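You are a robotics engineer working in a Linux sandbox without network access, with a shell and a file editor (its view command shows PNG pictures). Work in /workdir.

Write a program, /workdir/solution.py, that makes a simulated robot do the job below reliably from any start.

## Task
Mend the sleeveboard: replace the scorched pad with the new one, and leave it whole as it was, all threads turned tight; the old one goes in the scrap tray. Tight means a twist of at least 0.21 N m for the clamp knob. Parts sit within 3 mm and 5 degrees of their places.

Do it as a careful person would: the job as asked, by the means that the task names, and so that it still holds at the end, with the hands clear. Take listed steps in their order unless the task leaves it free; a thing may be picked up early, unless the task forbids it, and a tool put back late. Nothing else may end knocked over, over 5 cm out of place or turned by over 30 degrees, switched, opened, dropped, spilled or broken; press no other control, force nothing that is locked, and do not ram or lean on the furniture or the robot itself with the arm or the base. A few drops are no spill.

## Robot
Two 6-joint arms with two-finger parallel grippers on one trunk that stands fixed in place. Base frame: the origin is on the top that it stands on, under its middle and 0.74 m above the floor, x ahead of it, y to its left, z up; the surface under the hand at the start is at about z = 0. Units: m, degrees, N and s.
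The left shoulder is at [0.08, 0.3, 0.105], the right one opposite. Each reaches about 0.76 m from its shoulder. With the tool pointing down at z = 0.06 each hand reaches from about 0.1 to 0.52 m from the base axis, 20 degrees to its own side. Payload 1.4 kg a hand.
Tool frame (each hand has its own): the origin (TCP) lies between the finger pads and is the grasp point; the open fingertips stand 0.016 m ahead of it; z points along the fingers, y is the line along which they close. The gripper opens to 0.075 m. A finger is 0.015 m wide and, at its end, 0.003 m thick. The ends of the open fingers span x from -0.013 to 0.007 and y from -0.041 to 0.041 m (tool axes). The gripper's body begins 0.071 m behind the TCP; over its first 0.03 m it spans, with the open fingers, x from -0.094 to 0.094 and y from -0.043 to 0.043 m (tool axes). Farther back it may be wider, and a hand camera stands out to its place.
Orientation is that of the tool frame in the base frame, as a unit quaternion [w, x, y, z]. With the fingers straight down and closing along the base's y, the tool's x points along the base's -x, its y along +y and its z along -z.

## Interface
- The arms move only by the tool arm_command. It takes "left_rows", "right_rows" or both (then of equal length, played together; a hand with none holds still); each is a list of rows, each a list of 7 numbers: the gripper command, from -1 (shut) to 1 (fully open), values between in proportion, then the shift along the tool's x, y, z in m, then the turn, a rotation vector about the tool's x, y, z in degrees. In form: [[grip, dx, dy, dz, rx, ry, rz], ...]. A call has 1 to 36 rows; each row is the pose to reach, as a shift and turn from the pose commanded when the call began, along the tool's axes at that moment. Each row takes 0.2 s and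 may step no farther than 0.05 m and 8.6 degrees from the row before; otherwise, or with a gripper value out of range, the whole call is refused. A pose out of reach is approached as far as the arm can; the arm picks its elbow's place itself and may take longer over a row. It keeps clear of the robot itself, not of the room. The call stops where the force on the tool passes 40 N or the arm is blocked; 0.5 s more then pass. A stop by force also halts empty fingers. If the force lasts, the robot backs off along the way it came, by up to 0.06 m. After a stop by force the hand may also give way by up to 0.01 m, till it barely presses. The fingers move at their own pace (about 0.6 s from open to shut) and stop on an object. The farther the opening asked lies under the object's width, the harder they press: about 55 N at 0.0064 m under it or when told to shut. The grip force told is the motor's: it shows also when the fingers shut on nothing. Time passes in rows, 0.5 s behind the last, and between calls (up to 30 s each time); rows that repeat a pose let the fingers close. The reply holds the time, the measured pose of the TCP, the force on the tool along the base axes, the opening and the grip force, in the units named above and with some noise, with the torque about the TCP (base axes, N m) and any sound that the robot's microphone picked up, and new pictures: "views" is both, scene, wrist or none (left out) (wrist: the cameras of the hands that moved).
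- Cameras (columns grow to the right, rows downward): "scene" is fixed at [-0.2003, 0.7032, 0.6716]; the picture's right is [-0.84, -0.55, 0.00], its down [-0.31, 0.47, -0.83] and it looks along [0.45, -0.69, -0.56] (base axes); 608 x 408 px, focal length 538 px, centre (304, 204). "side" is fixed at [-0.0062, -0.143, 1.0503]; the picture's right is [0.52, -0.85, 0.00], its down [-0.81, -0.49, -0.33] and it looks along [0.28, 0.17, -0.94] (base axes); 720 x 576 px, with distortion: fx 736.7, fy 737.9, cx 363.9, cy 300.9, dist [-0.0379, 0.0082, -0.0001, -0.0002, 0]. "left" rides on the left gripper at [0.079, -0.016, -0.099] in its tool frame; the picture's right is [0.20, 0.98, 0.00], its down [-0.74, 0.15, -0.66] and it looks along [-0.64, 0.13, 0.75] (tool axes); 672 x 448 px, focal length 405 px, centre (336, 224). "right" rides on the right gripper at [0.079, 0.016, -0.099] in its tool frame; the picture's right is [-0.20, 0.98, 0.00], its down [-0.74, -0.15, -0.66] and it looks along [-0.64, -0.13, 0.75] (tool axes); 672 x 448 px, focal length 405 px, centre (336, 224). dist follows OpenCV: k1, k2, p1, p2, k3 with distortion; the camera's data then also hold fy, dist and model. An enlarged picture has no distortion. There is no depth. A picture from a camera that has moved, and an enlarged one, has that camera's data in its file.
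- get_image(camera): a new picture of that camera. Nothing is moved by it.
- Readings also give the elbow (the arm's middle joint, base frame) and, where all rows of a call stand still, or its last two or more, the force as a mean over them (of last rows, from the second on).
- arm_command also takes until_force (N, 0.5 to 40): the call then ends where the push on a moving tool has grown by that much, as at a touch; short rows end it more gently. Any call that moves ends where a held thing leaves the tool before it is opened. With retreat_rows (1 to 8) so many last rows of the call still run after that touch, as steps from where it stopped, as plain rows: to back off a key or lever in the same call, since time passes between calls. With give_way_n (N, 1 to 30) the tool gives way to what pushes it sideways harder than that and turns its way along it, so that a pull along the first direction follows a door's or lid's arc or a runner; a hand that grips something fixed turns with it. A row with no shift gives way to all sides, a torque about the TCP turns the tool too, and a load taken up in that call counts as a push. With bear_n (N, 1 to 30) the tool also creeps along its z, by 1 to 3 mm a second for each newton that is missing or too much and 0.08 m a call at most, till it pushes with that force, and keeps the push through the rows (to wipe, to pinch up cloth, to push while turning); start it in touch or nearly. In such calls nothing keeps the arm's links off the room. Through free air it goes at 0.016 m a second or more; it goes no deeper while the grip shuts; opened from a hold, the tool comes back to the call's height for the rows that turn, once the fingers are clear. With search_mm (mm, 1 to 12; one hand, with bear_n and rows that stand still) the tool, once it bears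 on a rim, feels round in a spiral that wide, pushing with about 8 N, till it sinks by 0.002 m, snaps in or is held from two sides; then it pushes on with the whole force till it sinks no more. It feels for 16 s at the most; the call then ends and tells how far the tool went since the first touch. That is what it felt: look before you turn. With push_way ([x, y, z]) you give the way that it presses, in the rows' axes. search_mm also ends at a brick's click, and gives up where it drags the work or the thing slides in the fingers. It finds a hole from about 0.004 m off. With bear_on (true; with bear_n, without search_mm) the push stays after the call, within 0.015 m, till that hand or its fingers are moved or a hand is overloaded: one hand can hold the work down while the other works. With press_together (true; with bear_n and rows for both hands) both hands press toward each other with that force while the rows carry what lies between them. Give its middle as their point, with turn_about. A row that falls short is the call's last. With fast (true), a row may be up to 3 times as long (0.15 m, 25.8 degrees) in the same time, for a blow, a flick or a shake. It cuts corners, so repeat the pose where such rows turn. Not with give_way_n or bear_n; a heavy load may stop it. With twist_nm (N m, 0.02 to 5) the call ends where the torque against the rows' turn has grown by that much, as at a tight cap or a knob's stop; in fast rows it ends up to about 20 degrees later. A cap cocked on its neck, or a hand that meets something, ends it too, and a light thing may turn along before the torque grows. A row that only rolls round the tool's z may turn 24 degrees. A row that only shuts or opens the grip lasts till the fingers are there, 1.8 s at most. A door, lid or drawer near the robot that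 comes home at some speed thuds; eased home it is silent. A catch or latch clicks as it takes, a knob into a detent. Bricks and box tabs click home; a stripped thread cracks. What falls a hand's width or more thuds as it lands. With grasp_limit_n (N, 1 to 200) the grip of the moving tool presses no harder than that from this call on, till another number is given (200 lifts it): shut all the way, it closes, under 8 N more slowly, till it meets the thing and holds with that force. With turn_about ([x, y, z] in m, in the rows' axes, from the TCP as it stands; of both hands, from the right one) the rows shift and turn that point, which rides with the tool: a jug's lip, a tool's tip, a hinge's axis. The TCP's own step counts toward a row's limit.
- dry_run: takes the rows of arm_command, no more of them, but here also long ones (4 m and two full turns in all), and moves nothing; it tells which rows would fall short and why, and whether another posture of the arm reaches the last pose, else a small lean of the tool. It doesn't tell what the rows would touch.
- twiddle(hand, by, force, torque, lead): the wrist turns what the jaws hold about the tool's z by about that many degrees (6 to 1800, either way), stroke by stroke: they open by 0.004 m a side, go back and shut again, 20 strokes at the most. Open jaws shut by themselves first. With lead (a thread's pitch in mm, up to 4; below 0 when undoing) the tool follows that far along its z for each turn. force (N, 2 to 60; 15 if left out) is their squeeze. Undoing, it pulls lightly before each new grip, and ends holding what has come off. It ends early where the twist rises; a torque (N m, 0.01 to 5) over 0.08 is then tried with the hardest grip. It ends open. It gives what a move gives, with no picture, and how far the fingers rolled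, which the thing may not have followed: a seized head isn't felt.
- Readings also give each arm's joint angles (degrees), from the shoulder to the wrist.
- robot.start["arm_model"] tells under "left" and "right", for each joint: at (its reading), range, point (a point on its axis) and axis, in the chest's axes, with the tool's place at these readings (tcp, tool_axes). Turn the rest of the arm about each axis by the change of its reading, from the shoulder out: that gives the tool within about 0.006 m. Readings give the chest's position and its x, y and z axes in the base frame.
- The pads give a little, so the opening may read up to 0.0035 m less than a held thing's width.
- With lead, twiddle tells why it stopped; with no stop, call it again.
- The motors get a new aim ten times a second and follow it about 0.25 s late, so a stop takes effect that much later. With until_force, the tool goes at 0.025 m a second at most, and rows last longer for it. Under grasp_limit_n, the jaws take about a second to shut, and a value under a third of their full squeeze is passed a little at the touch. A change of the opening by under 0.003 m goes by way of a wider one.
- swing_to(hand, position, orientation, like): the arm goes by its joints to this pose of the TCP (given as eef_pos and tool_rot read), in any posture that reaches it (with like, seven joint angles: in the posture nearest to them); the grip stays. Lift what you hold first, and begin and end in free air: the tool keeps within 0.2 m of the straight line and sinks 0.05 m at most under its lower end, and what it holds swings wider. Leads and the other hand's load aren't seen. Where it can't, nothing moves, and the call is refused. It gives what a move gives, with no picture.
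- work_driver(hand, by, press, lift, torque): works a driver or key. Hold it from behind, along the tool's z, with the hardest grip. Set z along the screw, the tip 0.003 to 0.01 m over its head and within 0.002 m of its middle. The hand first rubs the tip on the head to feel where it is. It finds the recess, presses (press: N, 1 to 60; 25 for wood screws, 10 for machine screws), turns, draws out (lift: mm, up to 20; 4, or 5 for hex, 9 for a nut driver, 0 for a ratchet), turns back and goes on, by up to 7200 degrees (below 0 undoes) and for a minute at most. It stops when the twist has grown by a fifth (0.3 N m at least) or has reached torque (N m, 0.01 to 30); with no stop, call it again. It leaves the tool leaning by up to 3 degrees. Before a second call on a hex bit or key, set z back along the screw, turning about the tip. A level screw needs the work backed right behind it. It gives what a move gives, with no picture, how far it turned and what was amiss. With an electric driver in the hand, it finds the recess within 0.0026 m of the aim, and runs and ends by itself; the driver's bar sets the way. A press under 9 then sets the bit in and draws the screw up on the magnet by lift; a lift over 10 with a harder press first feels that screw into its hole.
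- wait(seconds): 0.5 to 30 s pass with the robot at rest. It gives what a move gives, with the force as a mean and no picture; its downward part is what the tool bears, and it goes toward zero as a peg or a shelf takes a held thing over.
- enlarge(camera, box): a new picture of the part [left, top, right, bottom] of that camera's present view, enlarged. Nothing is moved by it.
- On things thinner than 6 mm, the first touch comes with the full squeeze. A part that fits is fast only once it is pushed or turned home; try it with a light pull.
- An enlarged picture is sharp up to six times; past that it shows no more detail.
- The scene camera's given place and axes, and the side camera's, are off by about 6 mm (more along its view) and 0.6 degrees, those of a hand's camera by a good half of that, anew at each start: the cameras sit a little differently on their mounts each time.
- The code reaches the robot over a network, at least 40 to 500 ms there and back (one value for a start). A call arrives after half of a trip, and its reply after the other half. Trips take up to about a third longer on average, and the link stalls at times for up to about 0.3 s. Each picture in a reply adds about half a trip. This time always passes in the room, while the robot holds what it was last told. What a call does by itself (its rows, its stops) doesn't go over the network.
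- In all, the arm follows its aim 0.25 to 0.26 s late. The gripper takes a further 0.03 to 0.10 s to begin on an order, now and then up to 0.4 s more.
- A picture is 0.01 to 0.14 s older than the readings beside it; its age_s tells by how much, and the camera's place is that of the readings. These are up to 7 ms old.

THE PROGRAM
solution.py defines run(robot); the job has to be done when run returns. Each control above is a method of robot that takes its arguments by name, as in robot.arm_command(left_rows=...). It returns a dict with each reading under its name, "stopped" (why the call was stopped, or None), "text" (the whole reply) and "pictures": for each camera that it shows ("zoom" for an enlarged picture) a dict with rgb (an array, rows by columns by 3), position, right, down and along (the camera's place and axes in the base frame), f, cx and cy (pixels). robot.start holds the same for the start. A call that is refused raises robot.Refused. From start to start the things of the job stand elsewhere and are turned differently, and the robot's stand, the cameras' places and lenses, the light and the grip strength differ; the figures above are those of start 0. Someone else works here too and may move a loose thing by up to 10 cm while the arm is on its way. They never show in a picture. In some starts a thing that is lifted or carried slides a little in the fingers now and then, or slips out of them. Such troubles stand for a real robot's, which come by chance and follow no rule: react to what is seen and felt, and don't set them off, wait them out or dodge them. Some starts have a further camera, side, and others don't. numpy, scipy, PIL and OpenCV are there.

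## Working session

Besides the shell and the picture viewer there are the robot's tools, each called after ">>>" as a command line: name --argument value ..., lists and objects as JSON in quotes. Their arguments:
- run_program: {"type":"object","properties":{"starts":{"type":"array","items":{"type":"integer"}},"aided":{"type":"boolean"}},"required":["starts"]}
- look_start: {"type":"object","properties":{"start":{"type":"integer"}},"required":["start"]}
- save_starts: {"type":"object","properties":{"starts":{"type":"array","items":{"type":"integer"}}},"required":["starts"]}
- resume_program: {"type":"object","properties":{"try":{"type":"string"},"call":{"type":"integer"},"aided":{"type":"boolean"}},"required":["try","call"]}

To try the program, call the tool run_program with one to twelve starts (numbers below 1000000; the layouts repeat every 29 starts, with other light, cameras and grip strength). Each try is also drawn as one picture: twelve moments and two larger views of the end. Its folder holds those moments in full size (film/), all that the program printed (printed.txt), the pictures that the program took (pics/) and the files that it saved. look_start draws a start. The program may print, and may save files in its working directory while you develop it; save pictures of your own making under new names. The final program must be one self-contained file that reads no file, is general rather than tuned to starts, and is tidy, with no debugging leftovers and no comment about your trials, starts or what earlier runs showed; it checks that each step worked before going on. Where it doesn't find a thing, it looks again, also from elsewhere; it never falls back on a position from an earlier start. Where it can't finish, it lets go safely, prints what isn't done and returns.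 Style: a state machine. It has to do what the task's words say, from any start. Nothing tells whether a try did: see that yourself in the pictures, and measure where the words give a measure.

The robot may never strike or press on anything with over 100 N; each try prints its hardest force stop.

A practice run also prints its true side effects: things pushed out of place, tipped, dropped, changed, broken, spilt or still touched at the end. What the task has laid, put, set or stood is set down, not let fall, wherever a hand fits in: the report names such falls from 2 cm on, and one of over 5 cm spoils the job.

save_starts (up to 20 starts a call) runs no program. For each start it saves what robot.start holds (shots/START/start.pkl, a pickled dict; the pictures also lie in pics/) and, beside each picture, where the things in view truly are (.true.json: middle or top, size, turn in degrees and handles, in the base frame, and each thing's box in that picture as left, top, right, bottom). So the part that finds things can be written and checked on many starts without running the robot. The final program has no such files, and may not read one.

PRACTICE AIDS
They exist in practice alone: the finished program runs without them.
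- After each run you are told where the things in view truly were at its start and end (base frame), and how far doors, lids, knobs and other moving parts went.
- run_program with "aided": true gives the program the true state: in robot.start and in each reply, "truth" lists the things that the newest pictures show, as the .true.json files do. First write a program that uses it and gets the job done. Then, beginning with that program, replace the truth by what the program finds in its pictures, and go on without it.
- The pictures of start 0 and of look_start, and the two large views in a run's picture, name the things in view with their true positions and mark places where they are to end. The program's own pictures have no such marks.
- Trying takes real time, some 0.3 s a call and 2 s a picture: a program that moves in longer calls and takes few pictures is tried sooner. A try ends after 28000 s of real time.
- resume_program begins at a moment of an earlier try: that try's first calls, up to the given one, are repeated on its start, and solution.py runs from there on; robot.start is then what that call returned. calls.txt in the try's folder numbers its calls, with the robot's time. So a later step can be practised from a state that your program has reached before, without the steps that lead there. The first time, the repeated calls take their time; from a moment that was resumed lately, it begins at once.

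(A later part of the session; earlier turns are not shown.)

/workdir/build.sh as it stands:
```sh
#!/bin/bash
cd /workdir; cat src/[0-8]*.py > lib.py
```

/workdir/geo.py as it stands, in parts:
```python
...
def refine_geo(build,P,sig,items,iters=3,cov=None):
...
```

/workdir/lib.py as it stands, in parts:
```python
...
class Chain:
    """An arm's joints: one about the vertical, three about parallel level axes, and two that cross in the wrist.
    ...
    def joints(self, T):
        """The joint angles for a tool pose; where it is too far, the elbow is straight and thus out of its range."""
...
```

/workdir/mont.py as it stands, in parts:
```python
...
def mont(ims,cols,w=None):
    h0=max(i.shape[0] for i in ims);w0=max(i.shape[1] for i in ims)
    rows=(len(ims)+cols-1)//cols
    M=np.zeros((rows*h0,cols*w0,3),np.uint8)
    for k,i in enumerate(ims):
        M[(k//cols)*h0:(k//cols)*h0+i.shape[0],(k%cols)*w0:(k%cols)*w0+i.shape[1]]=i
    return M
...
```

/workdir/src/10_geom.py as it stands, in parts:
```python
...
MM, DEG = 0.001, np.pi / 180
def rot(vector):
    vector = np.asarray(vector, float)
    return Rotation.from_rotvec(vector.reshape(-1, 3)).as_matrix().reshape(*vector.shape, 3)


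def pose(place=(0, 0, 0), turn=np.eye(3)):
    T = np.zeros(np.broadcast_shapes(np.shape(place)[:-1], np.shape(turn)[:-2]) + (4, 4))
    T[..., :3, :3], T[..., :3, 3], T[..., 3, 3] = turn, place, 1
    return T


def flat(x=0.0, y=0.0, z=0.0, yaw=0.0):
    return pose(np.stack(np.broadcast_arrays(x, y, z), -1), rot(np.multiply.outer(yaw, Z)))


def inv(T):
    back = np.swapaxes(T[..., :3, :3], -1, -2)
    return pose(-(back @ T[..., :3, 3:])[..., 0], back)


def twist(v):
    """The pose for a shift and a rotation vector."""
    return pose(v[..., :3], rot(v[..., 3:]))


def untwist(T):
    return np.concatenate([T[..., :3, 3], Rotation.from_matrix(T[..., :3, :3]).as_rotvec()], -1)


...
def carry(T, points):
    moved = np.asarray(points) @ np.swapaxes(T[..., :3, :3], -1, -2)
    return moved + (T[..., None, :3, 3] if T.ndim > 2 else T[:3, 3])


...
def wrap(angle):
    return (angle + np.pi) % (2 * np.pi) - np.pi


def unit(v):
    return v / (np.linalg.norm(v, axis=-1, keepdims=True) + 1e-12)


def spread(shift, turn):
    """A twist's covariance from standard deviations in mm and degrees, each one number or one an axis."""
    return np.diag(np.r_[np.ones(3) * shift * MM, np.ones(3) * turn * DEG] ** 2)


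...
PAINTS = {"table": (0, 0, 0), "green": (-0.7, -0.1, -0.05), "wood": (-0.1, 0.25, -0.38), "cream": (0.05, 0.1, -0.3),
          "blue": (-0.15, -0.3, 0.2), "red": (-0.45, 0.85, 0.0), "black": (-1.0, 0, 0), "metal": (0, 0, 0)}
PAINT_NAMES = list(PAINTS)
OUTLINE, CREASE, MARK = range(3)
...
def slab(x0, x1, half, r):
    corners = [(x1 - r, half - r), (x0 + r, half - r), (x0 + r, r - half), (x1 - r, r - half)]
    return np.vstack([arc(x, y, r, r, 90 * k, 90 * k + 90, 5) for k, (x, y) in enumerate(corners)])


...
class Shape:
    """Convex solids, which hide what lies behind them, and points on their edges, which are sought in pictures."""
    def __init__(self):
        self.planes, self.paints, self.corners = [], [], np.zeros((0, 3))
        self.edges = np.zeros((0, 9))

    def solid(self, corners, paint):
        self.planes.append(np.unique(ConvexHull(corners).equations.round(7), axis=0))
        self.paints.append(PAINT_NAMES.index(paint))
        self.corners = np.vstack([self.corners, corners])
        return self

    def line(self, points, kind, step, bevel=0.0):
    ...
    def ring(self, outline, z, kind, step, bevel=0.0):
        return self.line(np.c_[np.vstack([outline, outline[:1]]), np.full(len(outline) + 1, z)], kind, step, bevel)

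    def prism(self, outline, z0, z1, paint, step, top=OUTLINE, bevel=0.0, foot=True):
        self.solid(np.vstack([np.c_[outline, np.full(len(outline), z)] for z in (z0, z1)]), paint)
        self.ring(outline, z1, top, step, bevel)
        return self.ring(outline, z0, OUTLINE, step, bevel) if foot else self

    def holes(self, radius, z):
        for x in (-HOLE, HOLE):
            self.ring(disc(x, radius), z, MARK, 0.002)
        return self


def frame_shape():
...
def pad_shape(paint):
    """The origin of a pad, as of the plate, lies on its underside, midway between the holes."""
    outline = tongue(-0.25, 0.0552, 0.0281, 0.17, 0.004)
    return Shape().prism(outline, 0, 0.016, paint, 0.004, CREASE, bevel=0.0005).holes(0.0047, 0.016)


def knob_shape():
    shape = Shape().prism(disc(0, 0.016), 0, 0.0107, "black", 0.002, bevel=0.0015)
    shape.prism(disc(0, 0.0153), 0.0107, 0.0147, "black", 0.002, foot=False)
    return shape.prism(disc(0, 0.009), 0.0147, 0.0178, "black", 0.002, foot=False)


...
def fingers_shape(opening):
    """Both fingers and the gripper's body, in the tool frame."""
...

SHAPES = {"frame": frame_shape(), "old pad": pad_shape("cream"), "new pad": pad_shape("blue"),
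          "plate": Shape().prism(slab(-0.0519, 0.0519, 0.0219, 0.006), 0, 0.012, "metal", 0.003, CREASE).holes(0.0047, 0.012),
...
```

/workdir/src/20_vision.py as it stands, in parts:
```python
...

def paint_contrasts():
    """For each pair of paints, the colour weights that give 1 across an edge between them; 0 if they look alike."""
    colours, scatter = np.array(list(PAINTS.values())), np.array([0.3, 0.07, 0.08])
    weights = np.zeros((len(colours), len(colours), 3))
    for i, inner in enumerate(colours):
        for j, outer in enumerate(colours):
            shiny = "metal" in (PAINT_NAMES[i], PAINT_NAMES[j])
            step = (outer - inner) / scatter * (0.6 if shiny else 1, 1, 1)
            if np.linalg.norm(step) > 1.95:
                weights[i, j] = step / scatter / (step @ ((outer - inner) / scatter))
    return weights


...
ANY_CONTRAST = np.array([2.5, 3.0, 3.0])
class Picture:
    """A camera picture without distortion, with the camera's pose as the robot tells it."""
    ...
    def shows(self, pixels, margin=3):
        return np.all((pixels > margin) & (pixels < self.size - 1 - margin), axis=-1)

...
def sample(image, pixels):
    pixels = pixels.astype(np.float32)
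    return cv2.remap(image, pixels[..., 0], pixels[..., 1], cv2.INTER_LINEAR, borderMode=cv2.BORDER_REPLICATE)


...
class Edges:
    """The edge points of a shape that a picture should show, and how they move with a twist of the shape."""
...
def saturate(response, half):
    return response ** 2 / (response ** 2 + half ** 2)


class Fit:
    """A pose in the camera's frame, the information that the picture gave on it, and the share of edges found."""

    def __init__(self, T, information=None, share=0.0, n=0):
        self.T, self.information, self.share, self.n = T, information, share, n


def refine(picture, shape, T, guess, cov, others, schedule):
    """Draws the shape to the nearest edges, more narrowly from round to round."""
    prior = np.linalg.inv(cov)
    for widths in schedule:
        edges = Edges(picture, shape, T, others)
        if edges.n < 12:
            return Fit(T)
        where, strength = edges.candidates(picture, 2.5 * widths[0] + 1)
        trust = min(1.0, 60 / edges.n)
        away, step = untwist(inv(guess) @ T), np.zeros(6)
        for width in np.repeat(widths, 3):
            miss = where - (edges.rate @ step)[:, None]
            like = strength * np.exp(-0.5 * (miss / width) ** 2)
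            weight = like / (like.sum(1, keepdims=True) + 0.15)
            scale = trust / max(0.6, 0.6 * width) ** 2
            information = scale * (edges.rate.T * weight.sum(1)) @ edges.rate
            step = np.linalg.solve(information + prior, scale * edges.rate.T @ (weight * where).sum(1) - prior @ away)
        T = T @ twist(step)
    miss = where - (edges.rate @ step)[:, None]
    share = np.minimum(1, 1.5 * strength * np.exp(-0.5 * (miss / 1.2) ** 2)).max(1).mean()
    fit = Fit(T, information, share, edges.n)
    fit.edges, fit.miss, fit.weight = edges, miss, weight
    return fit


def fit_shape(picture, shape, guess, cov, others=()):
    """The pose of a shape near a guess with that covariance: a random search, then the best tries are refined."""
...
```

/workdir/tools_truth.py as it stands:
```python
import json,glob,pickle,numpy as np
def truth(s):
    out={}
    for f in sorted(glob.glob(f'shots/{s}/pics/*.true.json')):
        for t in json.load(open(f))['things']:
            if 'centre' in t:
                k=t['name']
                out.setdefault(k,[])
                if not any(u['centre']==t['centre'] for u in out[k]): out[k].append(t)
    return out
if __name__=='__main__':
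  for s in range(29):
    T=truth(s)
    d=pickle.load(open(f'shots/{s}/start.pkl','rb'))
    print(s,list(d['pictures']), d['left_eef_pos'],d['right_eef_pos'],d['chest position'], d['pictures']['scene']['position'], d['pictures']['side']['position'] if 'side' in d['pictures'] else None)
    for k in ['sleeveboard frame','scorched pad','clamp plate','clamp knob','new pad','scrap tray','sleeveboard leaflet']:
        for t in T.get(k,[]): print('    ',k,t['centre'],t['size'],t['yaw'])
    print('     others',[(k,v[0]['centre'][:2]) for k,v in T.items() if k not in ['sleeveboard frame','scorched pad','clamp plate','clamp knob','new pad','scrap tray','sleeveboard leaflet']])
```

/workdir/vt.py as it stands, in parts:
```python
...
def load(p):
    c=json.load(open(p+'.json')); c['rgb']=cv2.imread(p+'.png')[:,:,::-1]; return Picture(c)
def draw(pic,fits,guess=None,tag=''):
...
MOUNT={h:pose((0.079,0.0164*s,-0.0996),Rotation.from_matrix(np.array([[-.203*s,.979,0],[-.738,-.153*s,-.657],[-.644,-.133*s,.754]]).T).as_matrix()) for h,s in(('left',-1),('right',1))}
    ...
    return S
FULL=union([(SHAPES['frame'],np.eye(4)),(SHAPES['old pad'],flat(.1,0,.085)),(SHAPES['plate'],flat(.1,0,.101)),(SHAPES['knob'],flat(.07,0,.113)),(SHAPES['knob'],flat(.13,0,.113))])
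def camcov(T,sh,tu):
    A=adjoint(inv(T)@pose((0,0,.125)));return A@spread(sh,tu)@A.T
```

```bash
cd /workdir && cat > t10.py <<'E'
import pickle,numpy as np,matplotlib
DEG=np.pi/180
np.set_printoptions(suppress=True,linewidth=200,precision=2)
E
python -c "import matplotlib" ; cat > t10.py <<'E'
import pickle,numpy as np
DEG=np.pi/180
np.set_printoptions(suppress=True,linewidth=200,precision=2)
for run in('011_start1','011_start5'):
  D=pickle.load(open(f'runs/{run}/lag.pkl','rb'))
  for h in('right','left'):
    L=[d for d in D if d['h']==h];lag=np.array([d['qa']-d['q2'] for d in L])/DEG;cr=np.array([d['q2']-d['q1'] for d in L])/DEG;dq=np.array([d['qa']-d['qa0'] for d in L])/DEG
    r=np.array([np.linalg.norm((np.vstack([d['bones'],d['p']])-d['foot'])[:,:2],axis=1) for d in L])
    print(run,h,'creep',cr.std(0),[d['stop'] for d in L if d['stop']])
    for j in range(6):
        m=np.abs(dq[:,j])>1.5
        A=np.c_[np.sign(dq[:,j]),np.ones(len(L))]
        if j in(1,2,3): A=np.c_[A,(r[:,3]-r[:,j-1]) if j<3 else r[:,4]-r[:,2]]
        c=np.linalg.lstsq(A[m],lag[m,j],rcond=None)[0];print('  j',j,c,'res %.2f'%np.std(A[m]@c-lag[m,j]),m.sum())
    if run=='011_start1' and h=='right': print(np.c_[dq,lag,cr][:18])
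E
python t10.py
```

```text
011_start1 right creep [0.06 0.05 0.09 0.07 0.06 0.06] []
  j 0 [0.32 0.04] res 0.10 16
  j 1 [ 0.41 -0.3   0.73] res 0.22 14
  j 2 [ 0.47  0.24 -0.88] res 0.37 12
  j 3 [ 0.3   0.08 -1.83] res 0.20 19
  j 4 [0.37 0.1 ] res 0.17 13
  j 5 [0.49 0.06] res 0.14 14
[[ -3.15   2.86  -6.04  -4.94   2.52 -78.37  -0.27   0.14  -0.33  -0.11   0.39  -0.62  -0.06   0.09  -0.07  -0.17   0.02   0.1 ]
 [ -0.93   0.06  -3.49  -0.33  -1.87  -1.1   -0.13   0.05  -0.43  -0.39  -0.28  -0.43  -0.08   0.11  -0.43   0.24  -0.1   -0.06]
 [ -0.27  -0.16   0.21   0.52  -0.06   0.68  -0.14   0.08  -0.37   0.27  -0.16   0.23  -0.02   0.03  -0.05   0.02  -0.01  -0.02]
 [ 22.46   4.44  -1.01   4.48   1.1  -12.36   0.27   0.26  -0.36   0.32   0.26  -0.44   0.15   0.02  -0.02   0.03   0.19   0.13]
 [ -1.38  -0.69   0.33  -1.51  -0.31  -0.24  -0.24  -0.31  -0.12  -0.21   0.11  -0.19  -0.01  -0.03   0.03  -0.    -0.    -0.01]
 [  0.27   0.11   0.18  -0.33  -0.06   0.39  -0.08  -0.23   0.07  -0.52   0.02   0.09   0.     0.     0.     0.     0.     0.  ]
 [ 16.27  -0.57   1.34  -5.25  -2.69 119.1    0.48  -0.55   0.26  -0.18  -0.24   0.6    0.01  -0.02   0.05  -0.02   0.     0.01]
 [  0.4   -0.47   2.19   2.94   2.7    1.97   0.35  -0.51   0.28   0.8    0.35   0.46   0.02   0.01   0.02  -0.02   0.     0.02]
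 [  0.18  -0.6   -0.     0.33  -0.64   0.2    0.25  -0.73   0.22   0.5   -0.19   0.36   0.04  -0.09   0.1   -0.1    0.07   0.03]
 [ 25.28 -15.88  10.29  10.09   0.42 -57.77   0.22  -0.75   0.83   0.18   0.13  -0.63  -0.07  -0.06   0.12  -0.06  -0.01  -0.07]
 [  2.38   1.98   0.95  -3.31   0.08   1.03   0.45   0.11   0.61  -0.35   0.1    0.21   0.    -0.01   0.03  -0.02   0.     0.  ]
 [  0.5   -0.31   0.91  -0.66  -0.33   0.47   0.11  -0.06   0.26  -0.19  -0.13   0.15   0.04   0.04   0.04  -0.08   0.01   0.04]
 [-62.97   7.15  -7.2  -14.17  -1.94  40.53  -0.2    0.36  -0.7   -0.35  -0.28   0.47  -0.09  -0.09   0.12  -0.15  -0.13  -0.06]
 [ -1.64  -1.92   0.95   0.87   1.94  -1.13  -0.24  -0.66   0.36   0.39   0.43  -0.37  -0.18   0.03  -0.02  -0.    -0.05  -0.05]
 [  0.84  -0.14   0.79  -0.22  -0.37   0.12  -0.11  -0.55   0.48   0.14   0.06  -0.36   0.02  -0.03   0.05  -0.02   0.01   0.02]
 [-21.14  31.8  -39.27  16.35  -1.8   34.81  -0.3    0.49  -0.23   0.1   -0.37   0.51   0.    -0.01   0.04  -0.03   0.     0.  ]
 [  0.75   1.48  -0.25  -1.61   1.31  -1.92   0.18   0.75  -0.36  -0.47   0.21  -0.44   0.     0.01  -0.04   0.03   0.     0.  ]
 [ -0.36   0.31  -1.13   0.19  -0.29   0.05   0.05   0.33  -0.09  -0.21   0.04  -0.3    0.03   0.03  -0.09   0.06   0.01   0.03]]
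011_start1 left creep [0.07 0.07 0.07 0.06 0.06 0.07] []
  j 0 [0.33 0.04] res 0.14 17
  j 1 [ 0.33 -0.57  3.18] res 0.18 14
  j 2 [ 0.63  0.21 -2.08] res 0.19 14
  j 3 [0.49 0.02 1.57] res 0.13 11
  j 4 [0.45 0.07] res 0.05 9
  j 5 [0.38 0.05] res 0.20 18
011_start5 right creep [0.04 0.05 0.08 0.06 0.07 0.07] []
  j 0 [ 0.33 -0.01] res 0.12 16
  j 1 [ 0.43 -0.46  1.99] res 0.20 14
  j 2 [ 0.53  0.18 -1.2 ] res 0.20 12
  j 3 [ 0.33  0.15 -2.82] res 0.18 19
  j 4 [ 0.3  -0.02] res 0.10 13
  j 5 [ 0.52 -0.05] res 0.17 14
011_start5 left creep [0.07 0.07 0.08 0.07 0.07 0.06] []
  j 0 [0.26 0.03] res 0.17 17
  j 1 [ 0.43 -0.04  0.24] res 0.18 14
  j 2 [ 0.33  0.35 -2.24] res 0.28 14
  j 3 [ 0.29 -0.17  2.4 ] res 0.16 11
  j 4 [ 0.43 -0.03] res 0.17 9
  j 5 [ 0.37 -0.01] res 0.21 18Traceback (most recent call last):
  File "<string>", line 1, in <module>
    import matplotlib
ModuleNotFoundError: No module named 'matplotlib'
```

```bash
cd /workdir
cat > src/40_world.py <<'E'


# ---------------------------------------------------------------- what is known

JOINT_OFFSET = np.diag((np.array([1.3, 1.3, 1.2, 1.6, 2.2, 4.0]) * DEG) ** 2)
JOINT_DRIFT = np.diag((np.array([0.10, 0.08, 0.08, 0.14, 0.16, 0.15]) * DEG) ** 2)


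class World:
    """A Kalman filter over the arms' joint errors and the poses of cameras and things.

    Each camera and thing has a parent that carries it: a hand, another thing, or None for the table.
    """

    def __init__(self):
        self.x, self.P = np.zeros(0), np.zeros((0, 0))
        self.slots, self.parents, self.bases, self.arms = {}, {}, {}, {}

    def renew(self, key, cov):
        if key not in self.slots:
            self.slots[key] = slice(len(self.x), len(self.x) + 6)
            self.x, self.P = np.pad(self.x, (0, 6)), np.pad(self.P, (0, 6))
        slot = self.slots[key]
        self.x[slot] = self.P[slot] = self.P[:, slot] = 0
        self.P[slot, slot] = cov

    def add_arm(self, arm):
        self.arms[arm.side] = arm
        self.renew((arm.side, "offset"), JOINT_OFFSET)
        self.renew((arm.side, "drift"), JOINT_DRIFT)

    def put(self, name, parent, T, cov):
        self.parents[name], self.bases[name] = parent, T
        self.renew(name, cov)

    def forget(self, name):
        self.parents.pop(name, None)

    def things(self):
        return [name for name in self.parents if name in SHAPES]

    def children(self, parent):
        return [name for name in self.things() if self.parents[name] == parent]

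    def joint_error(self, side, x):
        return x[..., self.slots[side, "offset"]] + x[..., self.slots[side, "drift"]]

    def drift(self, side, travel):
        """The part of the joint errors that depends on the posture fades as the arm moves on."""
        slot, kept = self.slots[side, "drift"], np.exp(-travel / (20 * DEG))
        self.x[slot] *= kept
        self.P[slot] *= kept
        self.P[:, slot] *= kept
        self.P[slot, slot] += (1 - kept ** 2) * JOINT_DRIFT

    def local(self, name, x=None):
        return self.bases[name] @ twist((self.x if x is None else x)[..., self.slots[name]])

    def place(self, name, x=None):
        x = self.x if x is None else x
        if name is None:
            return np.eye(4)
        if name in self.arms:
            arm = self.arms[name]
            return arm.chain.tool(arm.q + arm.slack + self.joint_error(name, x))
        return self.place(self.parents[name], x) @ self.local(name, x)

    def between(self, a, b):
        """The pose of b in the frame of a, and how it changes with the filter's state."""
        xs = self.x + 1e-5 * np.eye(len(self.x) + 1, len(self.x), -1)
        T = inv(self.place(a, xs)) @ self.place(b, xs)
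        return T[0], untwist(inv(T[0]) @ T[1:]).T / 1e-5

    def doubt(self, name):
        """The standard deviations of a pose in its parent's frame."""
        return np.sqrt(np.diag(self.P)[self.slots[name]])

    def observe(self, a, b, T, information, pull=0.0, noise=0.0):
        """Takes in that b stands at T in the frame of a; pull is the slope that the evidence still has there."""
        before = self.x
        for _ in range(3):
            guess, H = self.between(a, b)
            gain = self.P @ H.T @ np.linalg.inv(np.eye(6) + information @ (H @ self.P @ H.T + noise))
            self.x = before + gain @ (information @ (untwist(inv(guess) @ T) + H @ (self.x - before)) + pull)
        self.P = self.P - gain @ information @ H @ self.P
        self.P = (self.P + self.P.T) / 2

    def attach(self, name, parent):
        self.bases[name], H = self.between(parent, name)
        change = np.eye(len(self.x))
        change[self.slots[name]] = H
        self.P = change @ self.P @ change.T
        self.x[self.slots[name]], self.parents[name] = 0, parent

    def loosen(self, name, cov):
        self.P[self.slots[name], self.slots[name]] += cov
E
cat > src/50_arm.py <<'E'


# ---------------------------------------------------------------- moving an arm

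OPEN = 0.075
DOWN = pose(turn=np.diag([-1.0, 1.0, -1.0]))
BACKLASH = np.array([0.17, 0, 0, 0, 0, 0]) * DEG


class Trouble(Exception):
    """A step did not give what it should."""


class Arm:
    """Moves one arm through true joint angles, making up for the joints' offsets, friction and backlash."""

    def __init__(self, robot, world, side):
        self.robot, self.world, self.side = robot, world, side
        self.outward = 1 if side == "left" else -1
        self.chain = Chain(robot.start["arm_model"][side], np.array(robot.start["chest position"]))
        self.q = self.aim = self.chain.joints(self.reading(robot.start))
        self.slack, self.lags = np.zeros(6), np.outer([-0.35, 0.35], np.ones(6)) * DEG
        self.grip = 1.0
        world.add_arm(self)
        self.note(robot.start)

    def reading(self, reply):
        turn = Rotation.from_quat(np.roll(reply[self.side + "_tool_rot"], -1))
        return pose(reply[self.side + "_eef_pos"], turn.as_matrix())

    def note(self, reply, passed=()):
        """Takes in a reply's readings; passed are the motor angles on the way there."""
        q = self.chain.joints(self.reading(reply))
        for step in np.diff([self.q, *passed, q], axis=0):
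            self.slack = np.clip(self.slack - step, -BACKLASH, BACKLASH)
        self.world.drift(self.side, np.abs(q - self.q).max())
        self.q, self.opening = q, reply[self.side + "_opening"]
        self.force, self.torque = (np.array(reply[f"{self.side}_wrist_{key}"]) for key in ("force", "torque"))

    @property
    def error(self):
        return self.world.joint_error(self.side, self.world.x)

    @property
    def angles(self):
        return self.q + self.slack + self.error

    @property
    def tool(self):
        return self.world.place(self.side)

    @property
    def held(self):
        return next(iter(self.world.children(self.side)), None)

    def room(self, angles):
        return self.chain.room(angles - self.error)

    def play(self, path, free=True, **options):
        """Plays rows of true joint angles and tells whether they ran to their end.

        In free air the friction lags are learned anew. In touch they are kept, so that the push stays known.
        """
        for start in range(0, len(path), 36):
            part = path[start:start + 36]
            way, ways, last = np.zeros(6), [], self.angles
            for angles in part:
                moves = np.abs(angles - last) > 0.05 * DEG
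                way, last = np.where(moves, np.sign(angles - last), way), np.where(moves, angles, last)
                ways.append(way)
            ways = np.array(ways)
            motors = part - self.error + np.where(ways, ways * BACKLASH, -self.slack)
            idle = self.aim - self.q if free else np.clip(self.aim - self.q, *self.lags)
            aims = motors + np.where(ways, np.where(ways > 0, self.lags[1], self.lags[0]), idle)
            aims = np.clip(aims, self.chain.limits[0] + 0.3 * DEG, self.chain.limits[1] - 0.3 * DEG)
            if not self.send(aims, motors[:-1], **options):
                return False
            if free:
                lag = np.clip(self.aim - self.q, -1.2 * DEG, 1.2 * DEG)
                self.aim, self.lags = self.q + lag, np.where([way < 0, way > 0], lag, self.lags)
                self.lags.sort(axis=0)
        return True

    def send(self, aims, passed=(), **options):
        """Sends motor angles as rows, with more rows in between where a step would be too long."""
        longest = np.array([0.045, 8 * DEG]) * (3 if options.get("fast") else 1)
        ends = np.vstack([self.aim, aims])
        poses = self.chain.tool(ends)
        steps = np.linalg.norm(untwist(inv(poses[:-1]) @ poses[1:]).reshape(-1, 2, 3), axis=2)
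        counts = (steps / longest).max(1).astype(int) + 1
        aims = np.vstack([np.linspace(a, b, n + 1)[1:] for a, b, n in zip(ends, ends[1:], counts)])
        for start in range(0, len(aims), 36):
            part = aims[start:start + 36]
            rows = untwist(inv(self.chain.tool(self.aim)) @ self.chain.tool(part)) / [1, 1, 1, DEG, DEG, DEG]
            rows = np.c_[np.full(len(rows), self.grip), rows].round(6)
            reply = self.robot.arm_command(**{self.side + "_rows": rows.tolist()}, **options)
            self.stopped = reply["stopped"] or ("out of reach" in reply["text"] and "out of reach")
            self.note(reply, passed if not self.stopped and start + 36 >= len(aims) else ())
            self.aim = self.q if self.stopped else part[-1]
            if self.stopped:
                return False
        return True

    def pause(self):
        self.note(self.robot.wait(seconds=0.5))

    def jaws(self, opening, limit=200):
        self.grip = float(np.clip(2 * opening / OPEN - 1, -1, 1))
        self.send(self.aim[None], grasp_limit_n=limit)

    def off(self, T):
        """How far the hand is from a pose; a turn counts by its effect a hand's width away."""
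        miss = untwist(inv(self.tool) @ T)
        return np.linalg.norm(miss * [1, 1, 1, 0.06, 0.06, 0.06])

    def straight(self, T, step=0.012, free=True, **options):
        start = self.tool
        turn = untwist(inv(start) @ T)[3:]
        n = int(max(np.linalg.norm(T[:3, 3] - start[:3, 3]) / step, np.linalg.norm(turn) / (6 * DEG))) + 1
        share = np.linspace(0, 1, n + 1)[1:, None]
        poses = pose(start[:3, 3] + share * (T[:3, 3] - start[:3, 3]), start[:3, :3] @ rot(share * turn))
        return self.play(self.chain.joints(poses), free, **options)

    def reach(self, T, within=0.0015, step=0.012):
        """Goes straight to a pose in free air and corrects until it is there."""
        for attempt in range(6):
            if self.off(T) < within:
                return
            if attempt > 1 and self.off(T) > 0.008:
                break
            if not self.straight(T, step) and self.stopped != "out of reach":
                raise Trouble(f"the {self.side} arm was stopped: {self.stopped}")
        if self.off(T) > within + 0.004:
            raise Trouble(f"the {self.side} hand does not get to its place")
E
python - <<'E'
s=open('/workdir/src/10_geom.py').read()
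s=s.replace('''        self.planes, self.paints, self.corners = [], [], np.zeros((0, 3))
''','''        self.planes, self.paints, self.corners = [], [], []
''').replace('''        self.corners = np.vstack([self.corners, corners])
        return self
''','''        self.corners.append(corners)
        return self

    def add(self, other, T):
        points, along, solids = carry(T, other.edges[:, :3]), other.edges[:, 3:6] @ T[:3, :3].T, other.edges[:, 6]
        self.edges = np.vstack([self.edges, np.c_[points, along, solids + len(self.planes), other.edges[:, 7:]]])
        self.planes += [planes @ inv(T) for planes in other.planes]
        self.corners += [carry(T, corners) for corners in other.corners]
        self.paints += other.paints
        return self
''')
a=s.index('SHAPES = ')
s=s[:a]+'''KNOBS = ("first knob", "second knob")
SHAPES = {"frame": frame_shape(), "old pad": pad_shape("cream"), "new pad": pad_shape("blue"), "plate": plate_shape(),
          "tray": Shape().prism(slab(-0.18, 0.18, 0.055, 0.012), 0, 0.025, "red", 0.006, bevel=0.002),
          **dict.fromkeys(KNOBS, knob_shape())}
'''
s=s.replace('''def knob_shape():''','''def plate_shape():
    return Shape().prism(slab(-0.0519, 0.0519, 0.0219, 0.006), 0, 0.012, "metal", 0.003, CREASE).holes(0.0047, 0.012)


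def knob_shape():''')
open('/workdir/src/10_geom.py','w').write(s)
s=open('/workdir/src/20_vision.py').read()
s=s.replace('''    def __init__(self, T, information=None, share=0.0, n=0):
        self.T, self.information, self.share, self.n = T, information, share, n
''','''    def __init__(self, T, information=None, pull=None, share=0.0, n=0):
        self.T, self.information, self.pull, self.share, self.n = T, information, pull, share, n
''')
s=s.replace('''            step = np.linalg.solve(information + prior, scale * edges.rate.T @ (weight * where).sum(1) - prior @ away)
''','''            pull = scale * edges.rate.T @ (weight * where).sum(1)
            step = np.linalg.solve(information + prior, pull - prior @ away)
''').replace("fit = Fit(T, information, share, edges.n)","fit = Fit(T, information, pull - information @ step, share, edges.n)")
open('/workdir/src/20_vision.py','w').write(s)
s=open('/workdir/vt.py').read()
s=s.replace("SHAPES['knob']","SHAPES['first knob']")
open('/workdir/vt.py','w').write(s)
E
./build.sh; cat > t11.py <<'E'
from vt import *
from tools_truth import truth
# tray geometry
from geo import refine_geo
items=[]
for s in range(0,29):
    T=truth(s)
    if 'scrap tray' not in T: continue
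    t=T['scrap tray'][0];W=flat(*t['centre'][:2],0,t['yaw']*DEG);d=pickle.load(open(f'shots/{s}/start.pkl','rb'))['pictures']
    for c in d:
        pic=Picture(d[c]);G=inv(pic.told)@W;cov=camcov(G,7,.7) if c in('scene','side') else camcov(G,7,2.5)
        oth=[(fingers_shape(.075),inv(MOUNT[c]))] if c in MOUNT else []
        f=fit_shape(pic,SHAPES['tray'],G,cov,oth)
        if f.share>.7 and f.n>40: items.append(dict(pic=pic,T=f.T,G=G,cov=cov,others=oth,key=0))
print(len(items))
def build(p,key):
    s=Shape();lo=slab(-p['l']+p['d'],p['l']-p['d'],p['w']-p['d'],p['r']);hi=slab(-p['l'],p['l'],p['w'],p['r'])
    s.solid(np.vstack([np.c_[lo,np.zeros(20)],np.c_[hi,np.full(20,p['h'])]]),'red');return s.ring(lo,0,OUTLINE,.0061,p['b']).ring(hi,p['h'],OUTLINE,.0061,p['b'])
P=refine_geo(build,dict(l=180,w=55,r=12,d=0,h=25,b=2),{'l':.2,'h':.2},items,5)
S=build({k:v*MM for k,v in P.items()},0)
ims=[draw(i['pic'],[refine(i['pic'],S,i['T'],i['G'],i['cov'],i['others'],[(1.5,1)])]) for i in items[0::9][:3]]
cv2.imwrite('view/a.jpg',mont(ims,3),[1,92])
E
python t11.py
```

```text
42
it 0 share 0.908 rms 0.465
it 1 share 0.915 rms 0.392
it 2 share 0.917 rms 0.267
it 3 share 0.917 rms 0.267
it 4 share 0.917 rms 0.266
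{'l': '179.58+-0.16', 'w': '53.99+-0.13', 'r': '11.86+-0.17', 'd': '-0.19+-0.07', 'h': '24.34+-0.18', 'b': '3.47+-0.33'}
```

```bash
cd /workdir && sed -i 's/slab(-0.18, 0.18, 0.055, 0.012), 0, 0.025, "red", 0.006, bevel=0.002/slab(-0.18, 0.18, 0.0543, 0.012), 0, 0.0245, "red", 0.006, bevel=0.0035/' src/10_geom.py && cat > src/60_eyes.py <<'E'


# ---------------------------------------------------------------- looking

CELL = 0.005
GRID = np.stack(np.meshgrid(np.arange(-0.15, 0.75, CELL), np.arange(-0.8, 0.85, CELL)), -1)
BALL = unit(np.array([v for v in np.ndindex(3, 3, 3) if v != (1, 1, 1)]) - 1.0)[::2]
BALL = np.vstack([BALL, -BALL])
CAMERA_BOX = np.array([(x, y, z) for x in (0.02, 0.115) for y in (-0.04, 0.04) for z in (-0.135, -0.085)])
RESTING = spread(np.array([0, 0, 0.4]), np.array([0.1, 0.1, 0]))
PUSHED = spread(np.array([6, 6, 0]), np.array([0, 0, 3]))
SLID = spread(np.array([5, 0.5, 4]), np.array([0.5, 5, 0.5]))
PICTURE_NOISE = spread(0.15, 0.05)


def arm_shape(arm):
    """The whole arm, in the base frame."""
    tool, shape = arm.tool, Shape()
    bones = [arm.chain.foot, *arm.chain.bones(arm.angles), carry(tool, (arm.chain.wrist[0], 0, -0.12))]
    for a, b in zip(bones, bones[1:]):
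        shape.solid(np.vstack([a + 0.048 * BALL, b + 0.048 * BALL]), "metal")
    return shape.solid(carry(tool, CAMERA_BOX), "black").add(fingers_shape(arm.opening), tool)


def cells(points):
    return ((points[..., :2] - GRID[0, 0]) / CELL).round().astype(int)


def grow(image, by):
    size = 2 * round(by) + 1
    return cv2.dilate(image, cv2.getStructuringElement(cv2.MORPH_ELLIPSE, (size, size)))


def paint_evidence(colour, paint):
    """From 0 to 1, how clearly colours that are compared with the table's show a paint."""
    if paint == "metal":
        steps = [cv2.Sobel(colour, -1, dx, 1 - dx, scale=0.25) * ANY_CONTRAST for dx in (1, 0)]
        return saturate(np.sqrt(sum(step ** 2 for step in steps).sum(2)), 0.35).astype(np.float32)
    way, seen = PAINTS[paint] / SCATTER, colour / SCATTER
    along = seen @ unit(way)
    alike = np.clip((along / (np.linalg.norm(seen, axis=2) + 1e-6) - 0.6) / 0.2, 0, 1)
    return (alike * np.clip((along / np.linalg.norm(way) - 0.3) / 0.3, 0, 1)).astype(np.float32)


def template(shape, cell):
    """A shape from above, as layers of height, paint, points and weights; a ring round each layer counts against it."""
    reach = np.abs(np.vstack(shape.corners)[:, :2]).max(0) + 0.03
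    points = np.stack(np.meshgrid(*(np.arange(-r, r, cell) for r in reach)), -1)
    layers, covered = {}, False
    for k in np.argsort([-corners[:, 2].max() for corners in shape.corners]):
        top, planes = shape.corners[k][:, 2].max(), shape.planes[k]
        inside = (points @ planes[:, :2].T + (top - 0.0005) * planes[:, 2] + planes[:, 3]).max(2) < 0
        layer = layers.setdefault(PAINT_NAMES[shape.paints[k]], [top, False, False])
        layer[1:] = layer[1] | inside & ~np.array(covered), layer[2] | inside
        covered = covered | inside
    if len(layers) > 1:
        layers.pop("metal", None)
    for paint, (top, shown, inside) in layers.items():
        near, far = (grow(inside.astype(np.uint8), by / cell) > 0 for by in (0.010, 0.024))
        pro = shape.edges[shape.edges[:, 2] > top - 0.001, :2] if paint == "metal" else points[shown]
        contra = points[far & ~near]
        if len(pro) > 30:
            weights = np.r_[np.full(len(pro), 1 / len(pro)), np.full(len(contra), -0.6 / len(contra))]
            yield top, paint, np.vstack([pro, contra]), weights * (2 if top > 0.05 and paint != "black" else 1)


class View:
    """A picture that has just been taken."""

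    def __init__(self, world, camera, data):
        self.world, self.camera, self.picture = world, camera + " camera", Picture(data)
        if self.camera not in world.parents:
            parent = camera if camera in world.arms else None
            mount = inv(world.place(parent)) @ self.picture.told
            world.put(self.camera, parent, mount, spread(np.array([2.2, 2.2, 5]), 0.3) * (1 if parent else 6))
        self.robot = [(arm_shape(arm), arm.tool, arm.side) for arm in world.arms.values()]

    def scene(self, without=()):
        """The robot and the known things, as shapes with their poses in the camera's frame."""
        world, back = self.world, inv(self.world.place(self.camera))
        robot = [(shape, back @ world.place(side) @ inv(tool)) for shape, tool, side in self.robot]
        return robot + [(SHAPES[name], back @ world.place(name)) for name in world.things() if name not in without]

    def uncovered(self, without=()):
        """The pixels that neither the robot nor a known thing covers."""
        mask = np.zeros(self.picture.size[::-1], np.uint8)
        for shape, T in self.scene(without):
            for corners in shape.corners:
                points = carry(T, corners)
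                if points[:, 2].min() > 0.002:
                    pixels = np.clip(self.picture.pixels(points), -5000, 5000).astype(np.int32)
                    cv2.fillConvexPoly(mask, cv2.convexHull(pixels), 1)
        if self.world.parents[self.camera]:
            mask[-len(mask) // 7:] = 1
        return 1 - grow(mask, 5).astype(np.float32)

    def from_above(self, image, grid, z):
        """An image of the picture's size laid onto a level grid; 0 where the picture does not reach."""
        points = carry(inv(self.world.place(self.camera)), np.dstack([grid, np.full(grid.shape[:2], z)]))
        pixels = self.picture.pixels(points)
        return (sample(image, pixels).T * (self.picture.shows(pixels) & (points[..., 2] > 0.03)).T).T

    def tinted(self, uncovered):
        """The picture's colours compared with the table's; None if too little of the table shows."""
        colour = cv2.GaussianBlur(self.picture.colour, (0, 0), 1.0)
        near = GRID[(np.abs(GRID[:, 0, 1]) < 0.6)][:, np.abs(GRID[0, :, 0] - 0.24) < 0.22]
        seen = self.from_above(colour, near, 0)[self.from_above(uncovered, near, 0) > 0.99]
        if len(seen) < 200:
            return None
        table = np.median(seen, 0)
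        for _ in range(3):
            table = np.average(seen, 0, np.exp(-np.sum(((seen - table) / SCATTER) ** 2, 1)) + 1e-9)
        return (colour - table).astype(np.float32)


class Eyes:
    """Takes pictures, finds and follows the things in them, and notes where the table is bare."""

    def __init__(self, robot, world):
        self.robot, self.world = robot, world
        self.cameras = list(robot.start["pictures"])
        self.bare, self.seen = np.zeros((2, *GRID.shape[:2]), np.float32)
        self.finger_fits = dict.fromkeys(world.arms, 0)
        for camera in self.cameras:
            self.note_fingers(View(world, camera, robot.start["pictures"][camera]))

    def view(self, camera):
        if camera in self.world.arms:
            self.world.arms[camera].pause()
        view = View(self.world, camera, self.robot.get_image(camera=camera)["pictures"][camera])
        self.note_fingers(view)
        return view

    def note_fingers(self, view):
        """The open fingers in a hand's picture tell how its camera sits."""
        side = self.world.parents[view.camera]
        if side and self.finger_fits[side] < 4 and self.world.arms[side].opening > OPEN - 0.001:
            guess, H = self.world.between(view.camera, side)
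            noise = spread(0.3, 0.15)
            fit = fit_shape(view.picture, fingers_shape(OPEN), guess, H @ self.world.P @ H.T + noise)
            if fit.share > 0.7:
                self.world.observe(view.camera, side, fit.T, fit.information, fit.pull, noise)
                self.finger_fits[side] += 1

    def note_table(self, view):
        uncovered = view.uncovered()
        colour = view.tinted(uncovered)
        if colour is not None:
            plain = (np.abs(colour - (-0.2, 0, 0)) < (0.6, 0.085, 0.095)).all(2) & (paint_evidence(colour, "metal") < 0.3)
            plain = 1 - grow((~plain & (uncovered > 0)).astype(np.uint8), 3).astype(np.float32)
            distance = np.linalg.norm(GRID - self.world.place(view.camera)[:2, 3], axis=2)
            weight = (view.from_above(uncovered, GRID, 0) > 0.99) * np.clip((0.55 - distance) / 0.3, 0, 1)
            self.bare += 0.4 * weight * (view.from_above(plain, GRID, 0) - self.bare)
            self.seen += 0.4 * weight * (1 - self.seen)

    def group(self, name):
        """A thing and the parts whose places on it are well known: their names and their joint shape."""
        names, shape = [name], Shape().add(SHAPES[name], np.eye(4))
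        for child in self.world.children(name):
            if self.world.doubt(child)[:3].max() < 0.3 * MM and (child in KNOBS or self.world.doubt(child)[5] < 0.2 * DEG):
                names.append(child)
                shape.add(SHAPES[child], self.world.local(child))
        return names, shape

    def track(self, view, name):
        """Follows a thing in a view: True if it is there, False if it is missing, None if the view can't tell."""
        world = self.world
        names, shape = self.group(name)
        others, parent = view.scene(names), world.parents[name]
        guess, H = world.between(view.camera, name)
        cov = H @ world.P @ H.T + PICTURE_NOISE
        if Edges(view.picture, shape, guess, others).n < 20:
            return None
        fit = fit_shape(view.picture, shape, guess, cov, others)
        loose = SLID if parent in world.arms else PUSHED
        moved = fit_shape(view.picture, shape, guess, cov + loose, others) if parent != "frame" else fit
        if moved.share > max(0.6, fit.share + max(0.04, 5 / (moved.n + 1))) and moved.n > 0.7 * fit.n:
            world.loosen(name, loose)
            fit = moved
        if fit.share < 0.55:
            return False
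        world.observe(view.camera, name, fit.T, fit.information, fit.pull, PICTURE_NOISE)
        return True

    def look(self, arm, *names):
        """Follows these things in a new picture of a hand's camera, and tells of each whether it is there."""
        view = self.view(arm.side)
        found = {name: self.track(view, name) for name in names if name in self.world.parents}
        self.note_table(view)
        return found

    def candidates(self, views, name, z, around=None):
        """The places at height z where the colours in the views match a thing best."""
        names, shape = self.group(name)
        small = name == "plate" or name in KNOBS
        cell, grid = CELL, GRID
        if small:
            cell, steps = 0.0025, np.arange(-0.3, 0.3, 0.0025)
            grid = np.stack(np.meshgrid(steps, steps), -1) + around[:2]
        layers = list(template(shape, cell))
        maps = np.zeros((len(layers), *grid.shape[:2]), np.float32)
        for view in views:
            uncovered = view.uncovered([other for other in self.world.things() if other in names or z > 0 or not small])
            colour = view.tinted(view.uncovered(names))
            for k, (top, paint, _, _) in enumerate(layers if colour is not None else ()):
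                evidence = cv2.GaussianBlur(paint_evidence(colour, paint), (0, 0), 1.0)
                evidence = grow(evidence, 4) if paint == "blue" else evidence
                maps[k] += view.from_above(evidence * uncovered, grid, z + top)
        yaws = np.arange(0, 1 if name in KNOBS else 180 if name in ("plate", "tray") else 360, 5) * DEG
        scores = np.zeros((len(yaws), *grid.shape[:2]), np.float32)
        for score, yaw in zip(scores, yaws):
            for image, (_, _, points, weights) in zip(maps, layers):
                at = (points @ rot(Z * yaw)[:2, :2].T / cell).round().astype(int)
                half = np.abs(at).max(0)
                kernel = np.zeros(2 * half[::-1] + 1, np.float32)
                np.add.at(kernel, tuple((at + half).T[::-1]), weights)
                score += cv2.filter2D(image, -1, kernel, borderType=cv2.BORDER_CONSTANT)
        scores *= (grid[..., 0] > 0.02) & (grid[..., 0] < 0.58) & (np.abs(grid[..., 1]) < 0.68)
        for _ in range(4):
            k, row, column = np.unravel_index(scores.argmax(), scores.shape)
            if scores.max() > 0.15:
                yield flat(*grid[row, column], z, yaws[k])
            near = np.linalg.norm(grid - grid[row, column], axis=2) < (0.015 if small else 0.16)
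            scores[np.abs(wrap(yaws - yaws[k])) < 40 * DEG] *= ~near

    def find(self, views, name, heights=(0.0,), around=None):
        """Searches the views for a thing that lies level at one of these heights; tells whether it was found."""
        world, (names, shape), best = self.world, self.group(name), (0, None)
        rough = spread(np.array([7, 7, 0.4]), np.array([0.1, 0.1, 4]))
        for T in [T for z in heights for T in self.candidates(views, name, z, around)]:
            world.put(name, None, T, rough)
            proof = 0
            for view in views:
                guess, H = world.between(view.camera, name)
                fit = fit_shape(view.picture, shape, guess, H @ world.P @ H.T + PICTURE_NOISE, view.scene(names))
                proof += max(0, fit.share - 0.55) * fit.n / len(SHAPES[name].edges)
            best = max(best, (proof, T), key=lambda pair: pair[0])
        if best[0] < 0.04:
            world.forget(name)
            return False
        world.put(name, None, best[1], rough)
        return any([self.track(view, name) for view in views])
E
python - <<'E'
s=open('/workdir/src/20_vision.py').read()
s=s.replace('''    colours, scatter = np.array(list(PAINTS.values())), np.array([0.3, 0.07, 0.08])
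''','''    colours = np.array(list(PAINTS.values()))
''').replace("/ scatter","/ SCATTER")
s=s.replace("def paint_contrasts():","SCATTER = np.array([0.3, 0.07, 0.08])\n\n\ndef paint_contrasts():")
open('/workdir/src/20_vision.py','w').write(s)
E
./build.sh; cat > t12.py <<'E'
from vt import *
from tools_truth import truth
import sys
class Fake: pass
def setup(s):
    R=Fake();R.start=pickle.load(open(f'shots/{s}/start.pkl','rb'));W=World();A={h:Arm(R,W,h) for h in('left','right')};E=Eyes(R,W)
    return R,W,A,E
if __name__=='__main__':
  for s in map(int,sys.argv[1:]):
    R,W,A,E=setup(s);T=truth(s);V=[View(W,c,R.start['pictures'][c]) for c in E.cameras if c!='side' or s%2==0];o='%d '%s
    for n,p in(('old pad',flat(.1,0,.085)),('plate',flat(.1,0,.101)),(KNOBS[0],flat(.07,0,.113)),(KNOBS[1],flat(.13,0,.113))): W.put(n,'frame',p,spread(.05,.05))
    for n,tn,off in(('frame','sleeveboard frame',0),('tray','scrap tray',0),('new pad','new pad',.0975)):
        t=time.time()
        if n=='frame': W.put('frame',None,flat(5,5),spread(1,1))
        ok=E.find(V,n);o+='| %s %s %.1fs '%(n,ok,time.time()-t)
        if ok and tn in T:
            e=untwist(inv(flat(*T[tn][0]['centre'][:2],0,T[tn][0]['yaw']*DEG)@flat(off))@W.place(n));o+='%5.0f %5.0f %5.0f '%(e[0]*1e3,e[1]*1e3,e[5]/DEG)
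        if n=='frame' and not ok: W.put('frame',None,flat(5,5),spread(1,1))
    print(o,flush=True)
E
export OMP_NUM_THREADS=1 OPENBLAS_NUM_THREADS=1; (python t12.py $(seq 0 14) > o1.txt 2>&1 &  python t12.py $(seq 15 28) > o2.txt 2>&1; wait); cat o1.txt o2.txt
```

```text
0 | frame True 9.3s    -1     2     0 | tray True 2.3s    -1     2   180 | new pad True 3.0s    -3     1    -0 
1 | frame True 4.5s   -10    -4     0 | tray True 1.7s    -6    -3  -180 | new pad True 2.8s   -14    -8    -1 
2 | frame True 8.1s    -1    -2     0 | tray True 2.0s   -12     1   180 | new pad True 2.8s    -2    15     1 
3 | frame True 4.0s     6    -4     0 | tray True 1.4s     3    -3  -180 | new pad True 2.5s     3    -0    -1 
4 | frame True 8.8s    -2     4     0 | tray True 2.1s    -1    -0   180 | new pad True 4.0s    -3    -0    -1 
5 | frame True 5.2s     6     4    -0 | tray True 1.4s     2     0  -180 | new pad True 2.1s   -14    -0     1 
6 | frame True 9.8s   -12     4     0 | tray True 2.3s   -11    -1   179 | new pad True 2.3s    -0     7    -0 
7 | frame True 6.3s   -20     4     1 | tray True 1.4s   -22    -8  -180 | new pad True 2.9s  -215   -14   175 
8 | frame True 9.4s    -7    -6     0 | tray True 2.6s   -10    -4   180 | new pad True 2.7s     3   -11     1 
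9 | frame False 4.6s | tray True 1.3s | new pad True 1.3s   -31     4     1 
10 | frame True 9.5s     8    -8     0 | tray True 1.6s    -1    -9   180 | new pad True 3.2s     2    -4    -0 
11 | frame True 5.0s    -0    -0     1 | tray True 1.1s    -1     2  -180 | new pad True 2.9s     1    -6     1 
12 | frame True 8.2s   -10    -8     1 | tray True 3.1s   -18    -6   180 | new pad True 3.7s     6    16     1 
13 | frame True 4.6s     8   -10     0 | tray True 1.2s     6    -6  -179 | new pad True 1.6s     0    -7     0 
14 | frame True 8.8s     3     2     1 | tray True 1.6s     2     2  -179 | new pad True 2.4s    -1    -1     1 
15 | frame True 4.0s    -4     7     0 | tray True 1.6s    -6     6   180 | new pad True 3.1s     8    -5     1 
16 | frame True 7.8s     1    -3     0 | tray True 1.7s     3    -4  -180 | new pad True 2.1s    -5     3    -0 
17 | frame True 5.4s    15    -7     1 | tray True 1.6s     9    -7   180 | new pad True 3.0s    11     1    -1 
18 | frame True 8.5s    -3     1     0 | tray True 1.6s    -0    -2  -180 | new pad True 2.3s     5    -4    -0 
19 | frame True 4.3s    -1   -12     0 | tray True 1.5s     2    -2  -180 | new pad True 2.0s     8     4     1 
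20 | frame True 9.6s    -9    -0     0 | tray True 2.8s    -3    -1   180 | new pad True 3.1s    -7    -1    -0 
21 | frame True 5.6s     1    -4    -0 | tray True 1.2s     2    -3   180 | new pad True 2.2s     6    -3     0 
22 | frame True 8.0s    10     0    -0 | tray True 2.1s     9    -8  -180 | new pad True 3.1s     8     4     0 
23 | frame True 5.8s     2    -4    -1 | tray True 1.4s     3    -5   179 | new pad True 1.1s     3     7    -0 
24 | frame True 9.9s     5    -3    -0 | tray True 2.7s     6    -6  -180 | new pad True 3.3s     4    -5    -0 
25 | frame True 6.4s   -20    -8     1 | tray True 1.9s   -23     2  -179 | new pad True 3.4s    20     9     0 
26 | frame True 9.2s     3     2    -0 | tray True 3.0s    10    -0   179 | new pad True 2.6s    -2    -2    -0 
27 | frame True 4.8s     5    -6    -0 | tray True 1.3s     8    -6  -180 | new pad True 2.4s    -7     1    -1 
28 | frame True 7.1s     2     4     1 | tray True 1.7s | new pad True 2.0s     5     3     0 
```

```bash
cd /workdir && ls src && wc -l src/*.py
```

```text
00_head.py
10_geom.py
20_vision.py
30_chain.py
40_world.py
50_arm.py
60_eyes.py
   11 src/00_head.py
  203 src/10_geom.py
  205 src/20_vision.py
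   58 src/30_chain.py
   96 src/40_world.py
  134 src/50_arm.py
  242 src/60_eyes.py
  949 total
```

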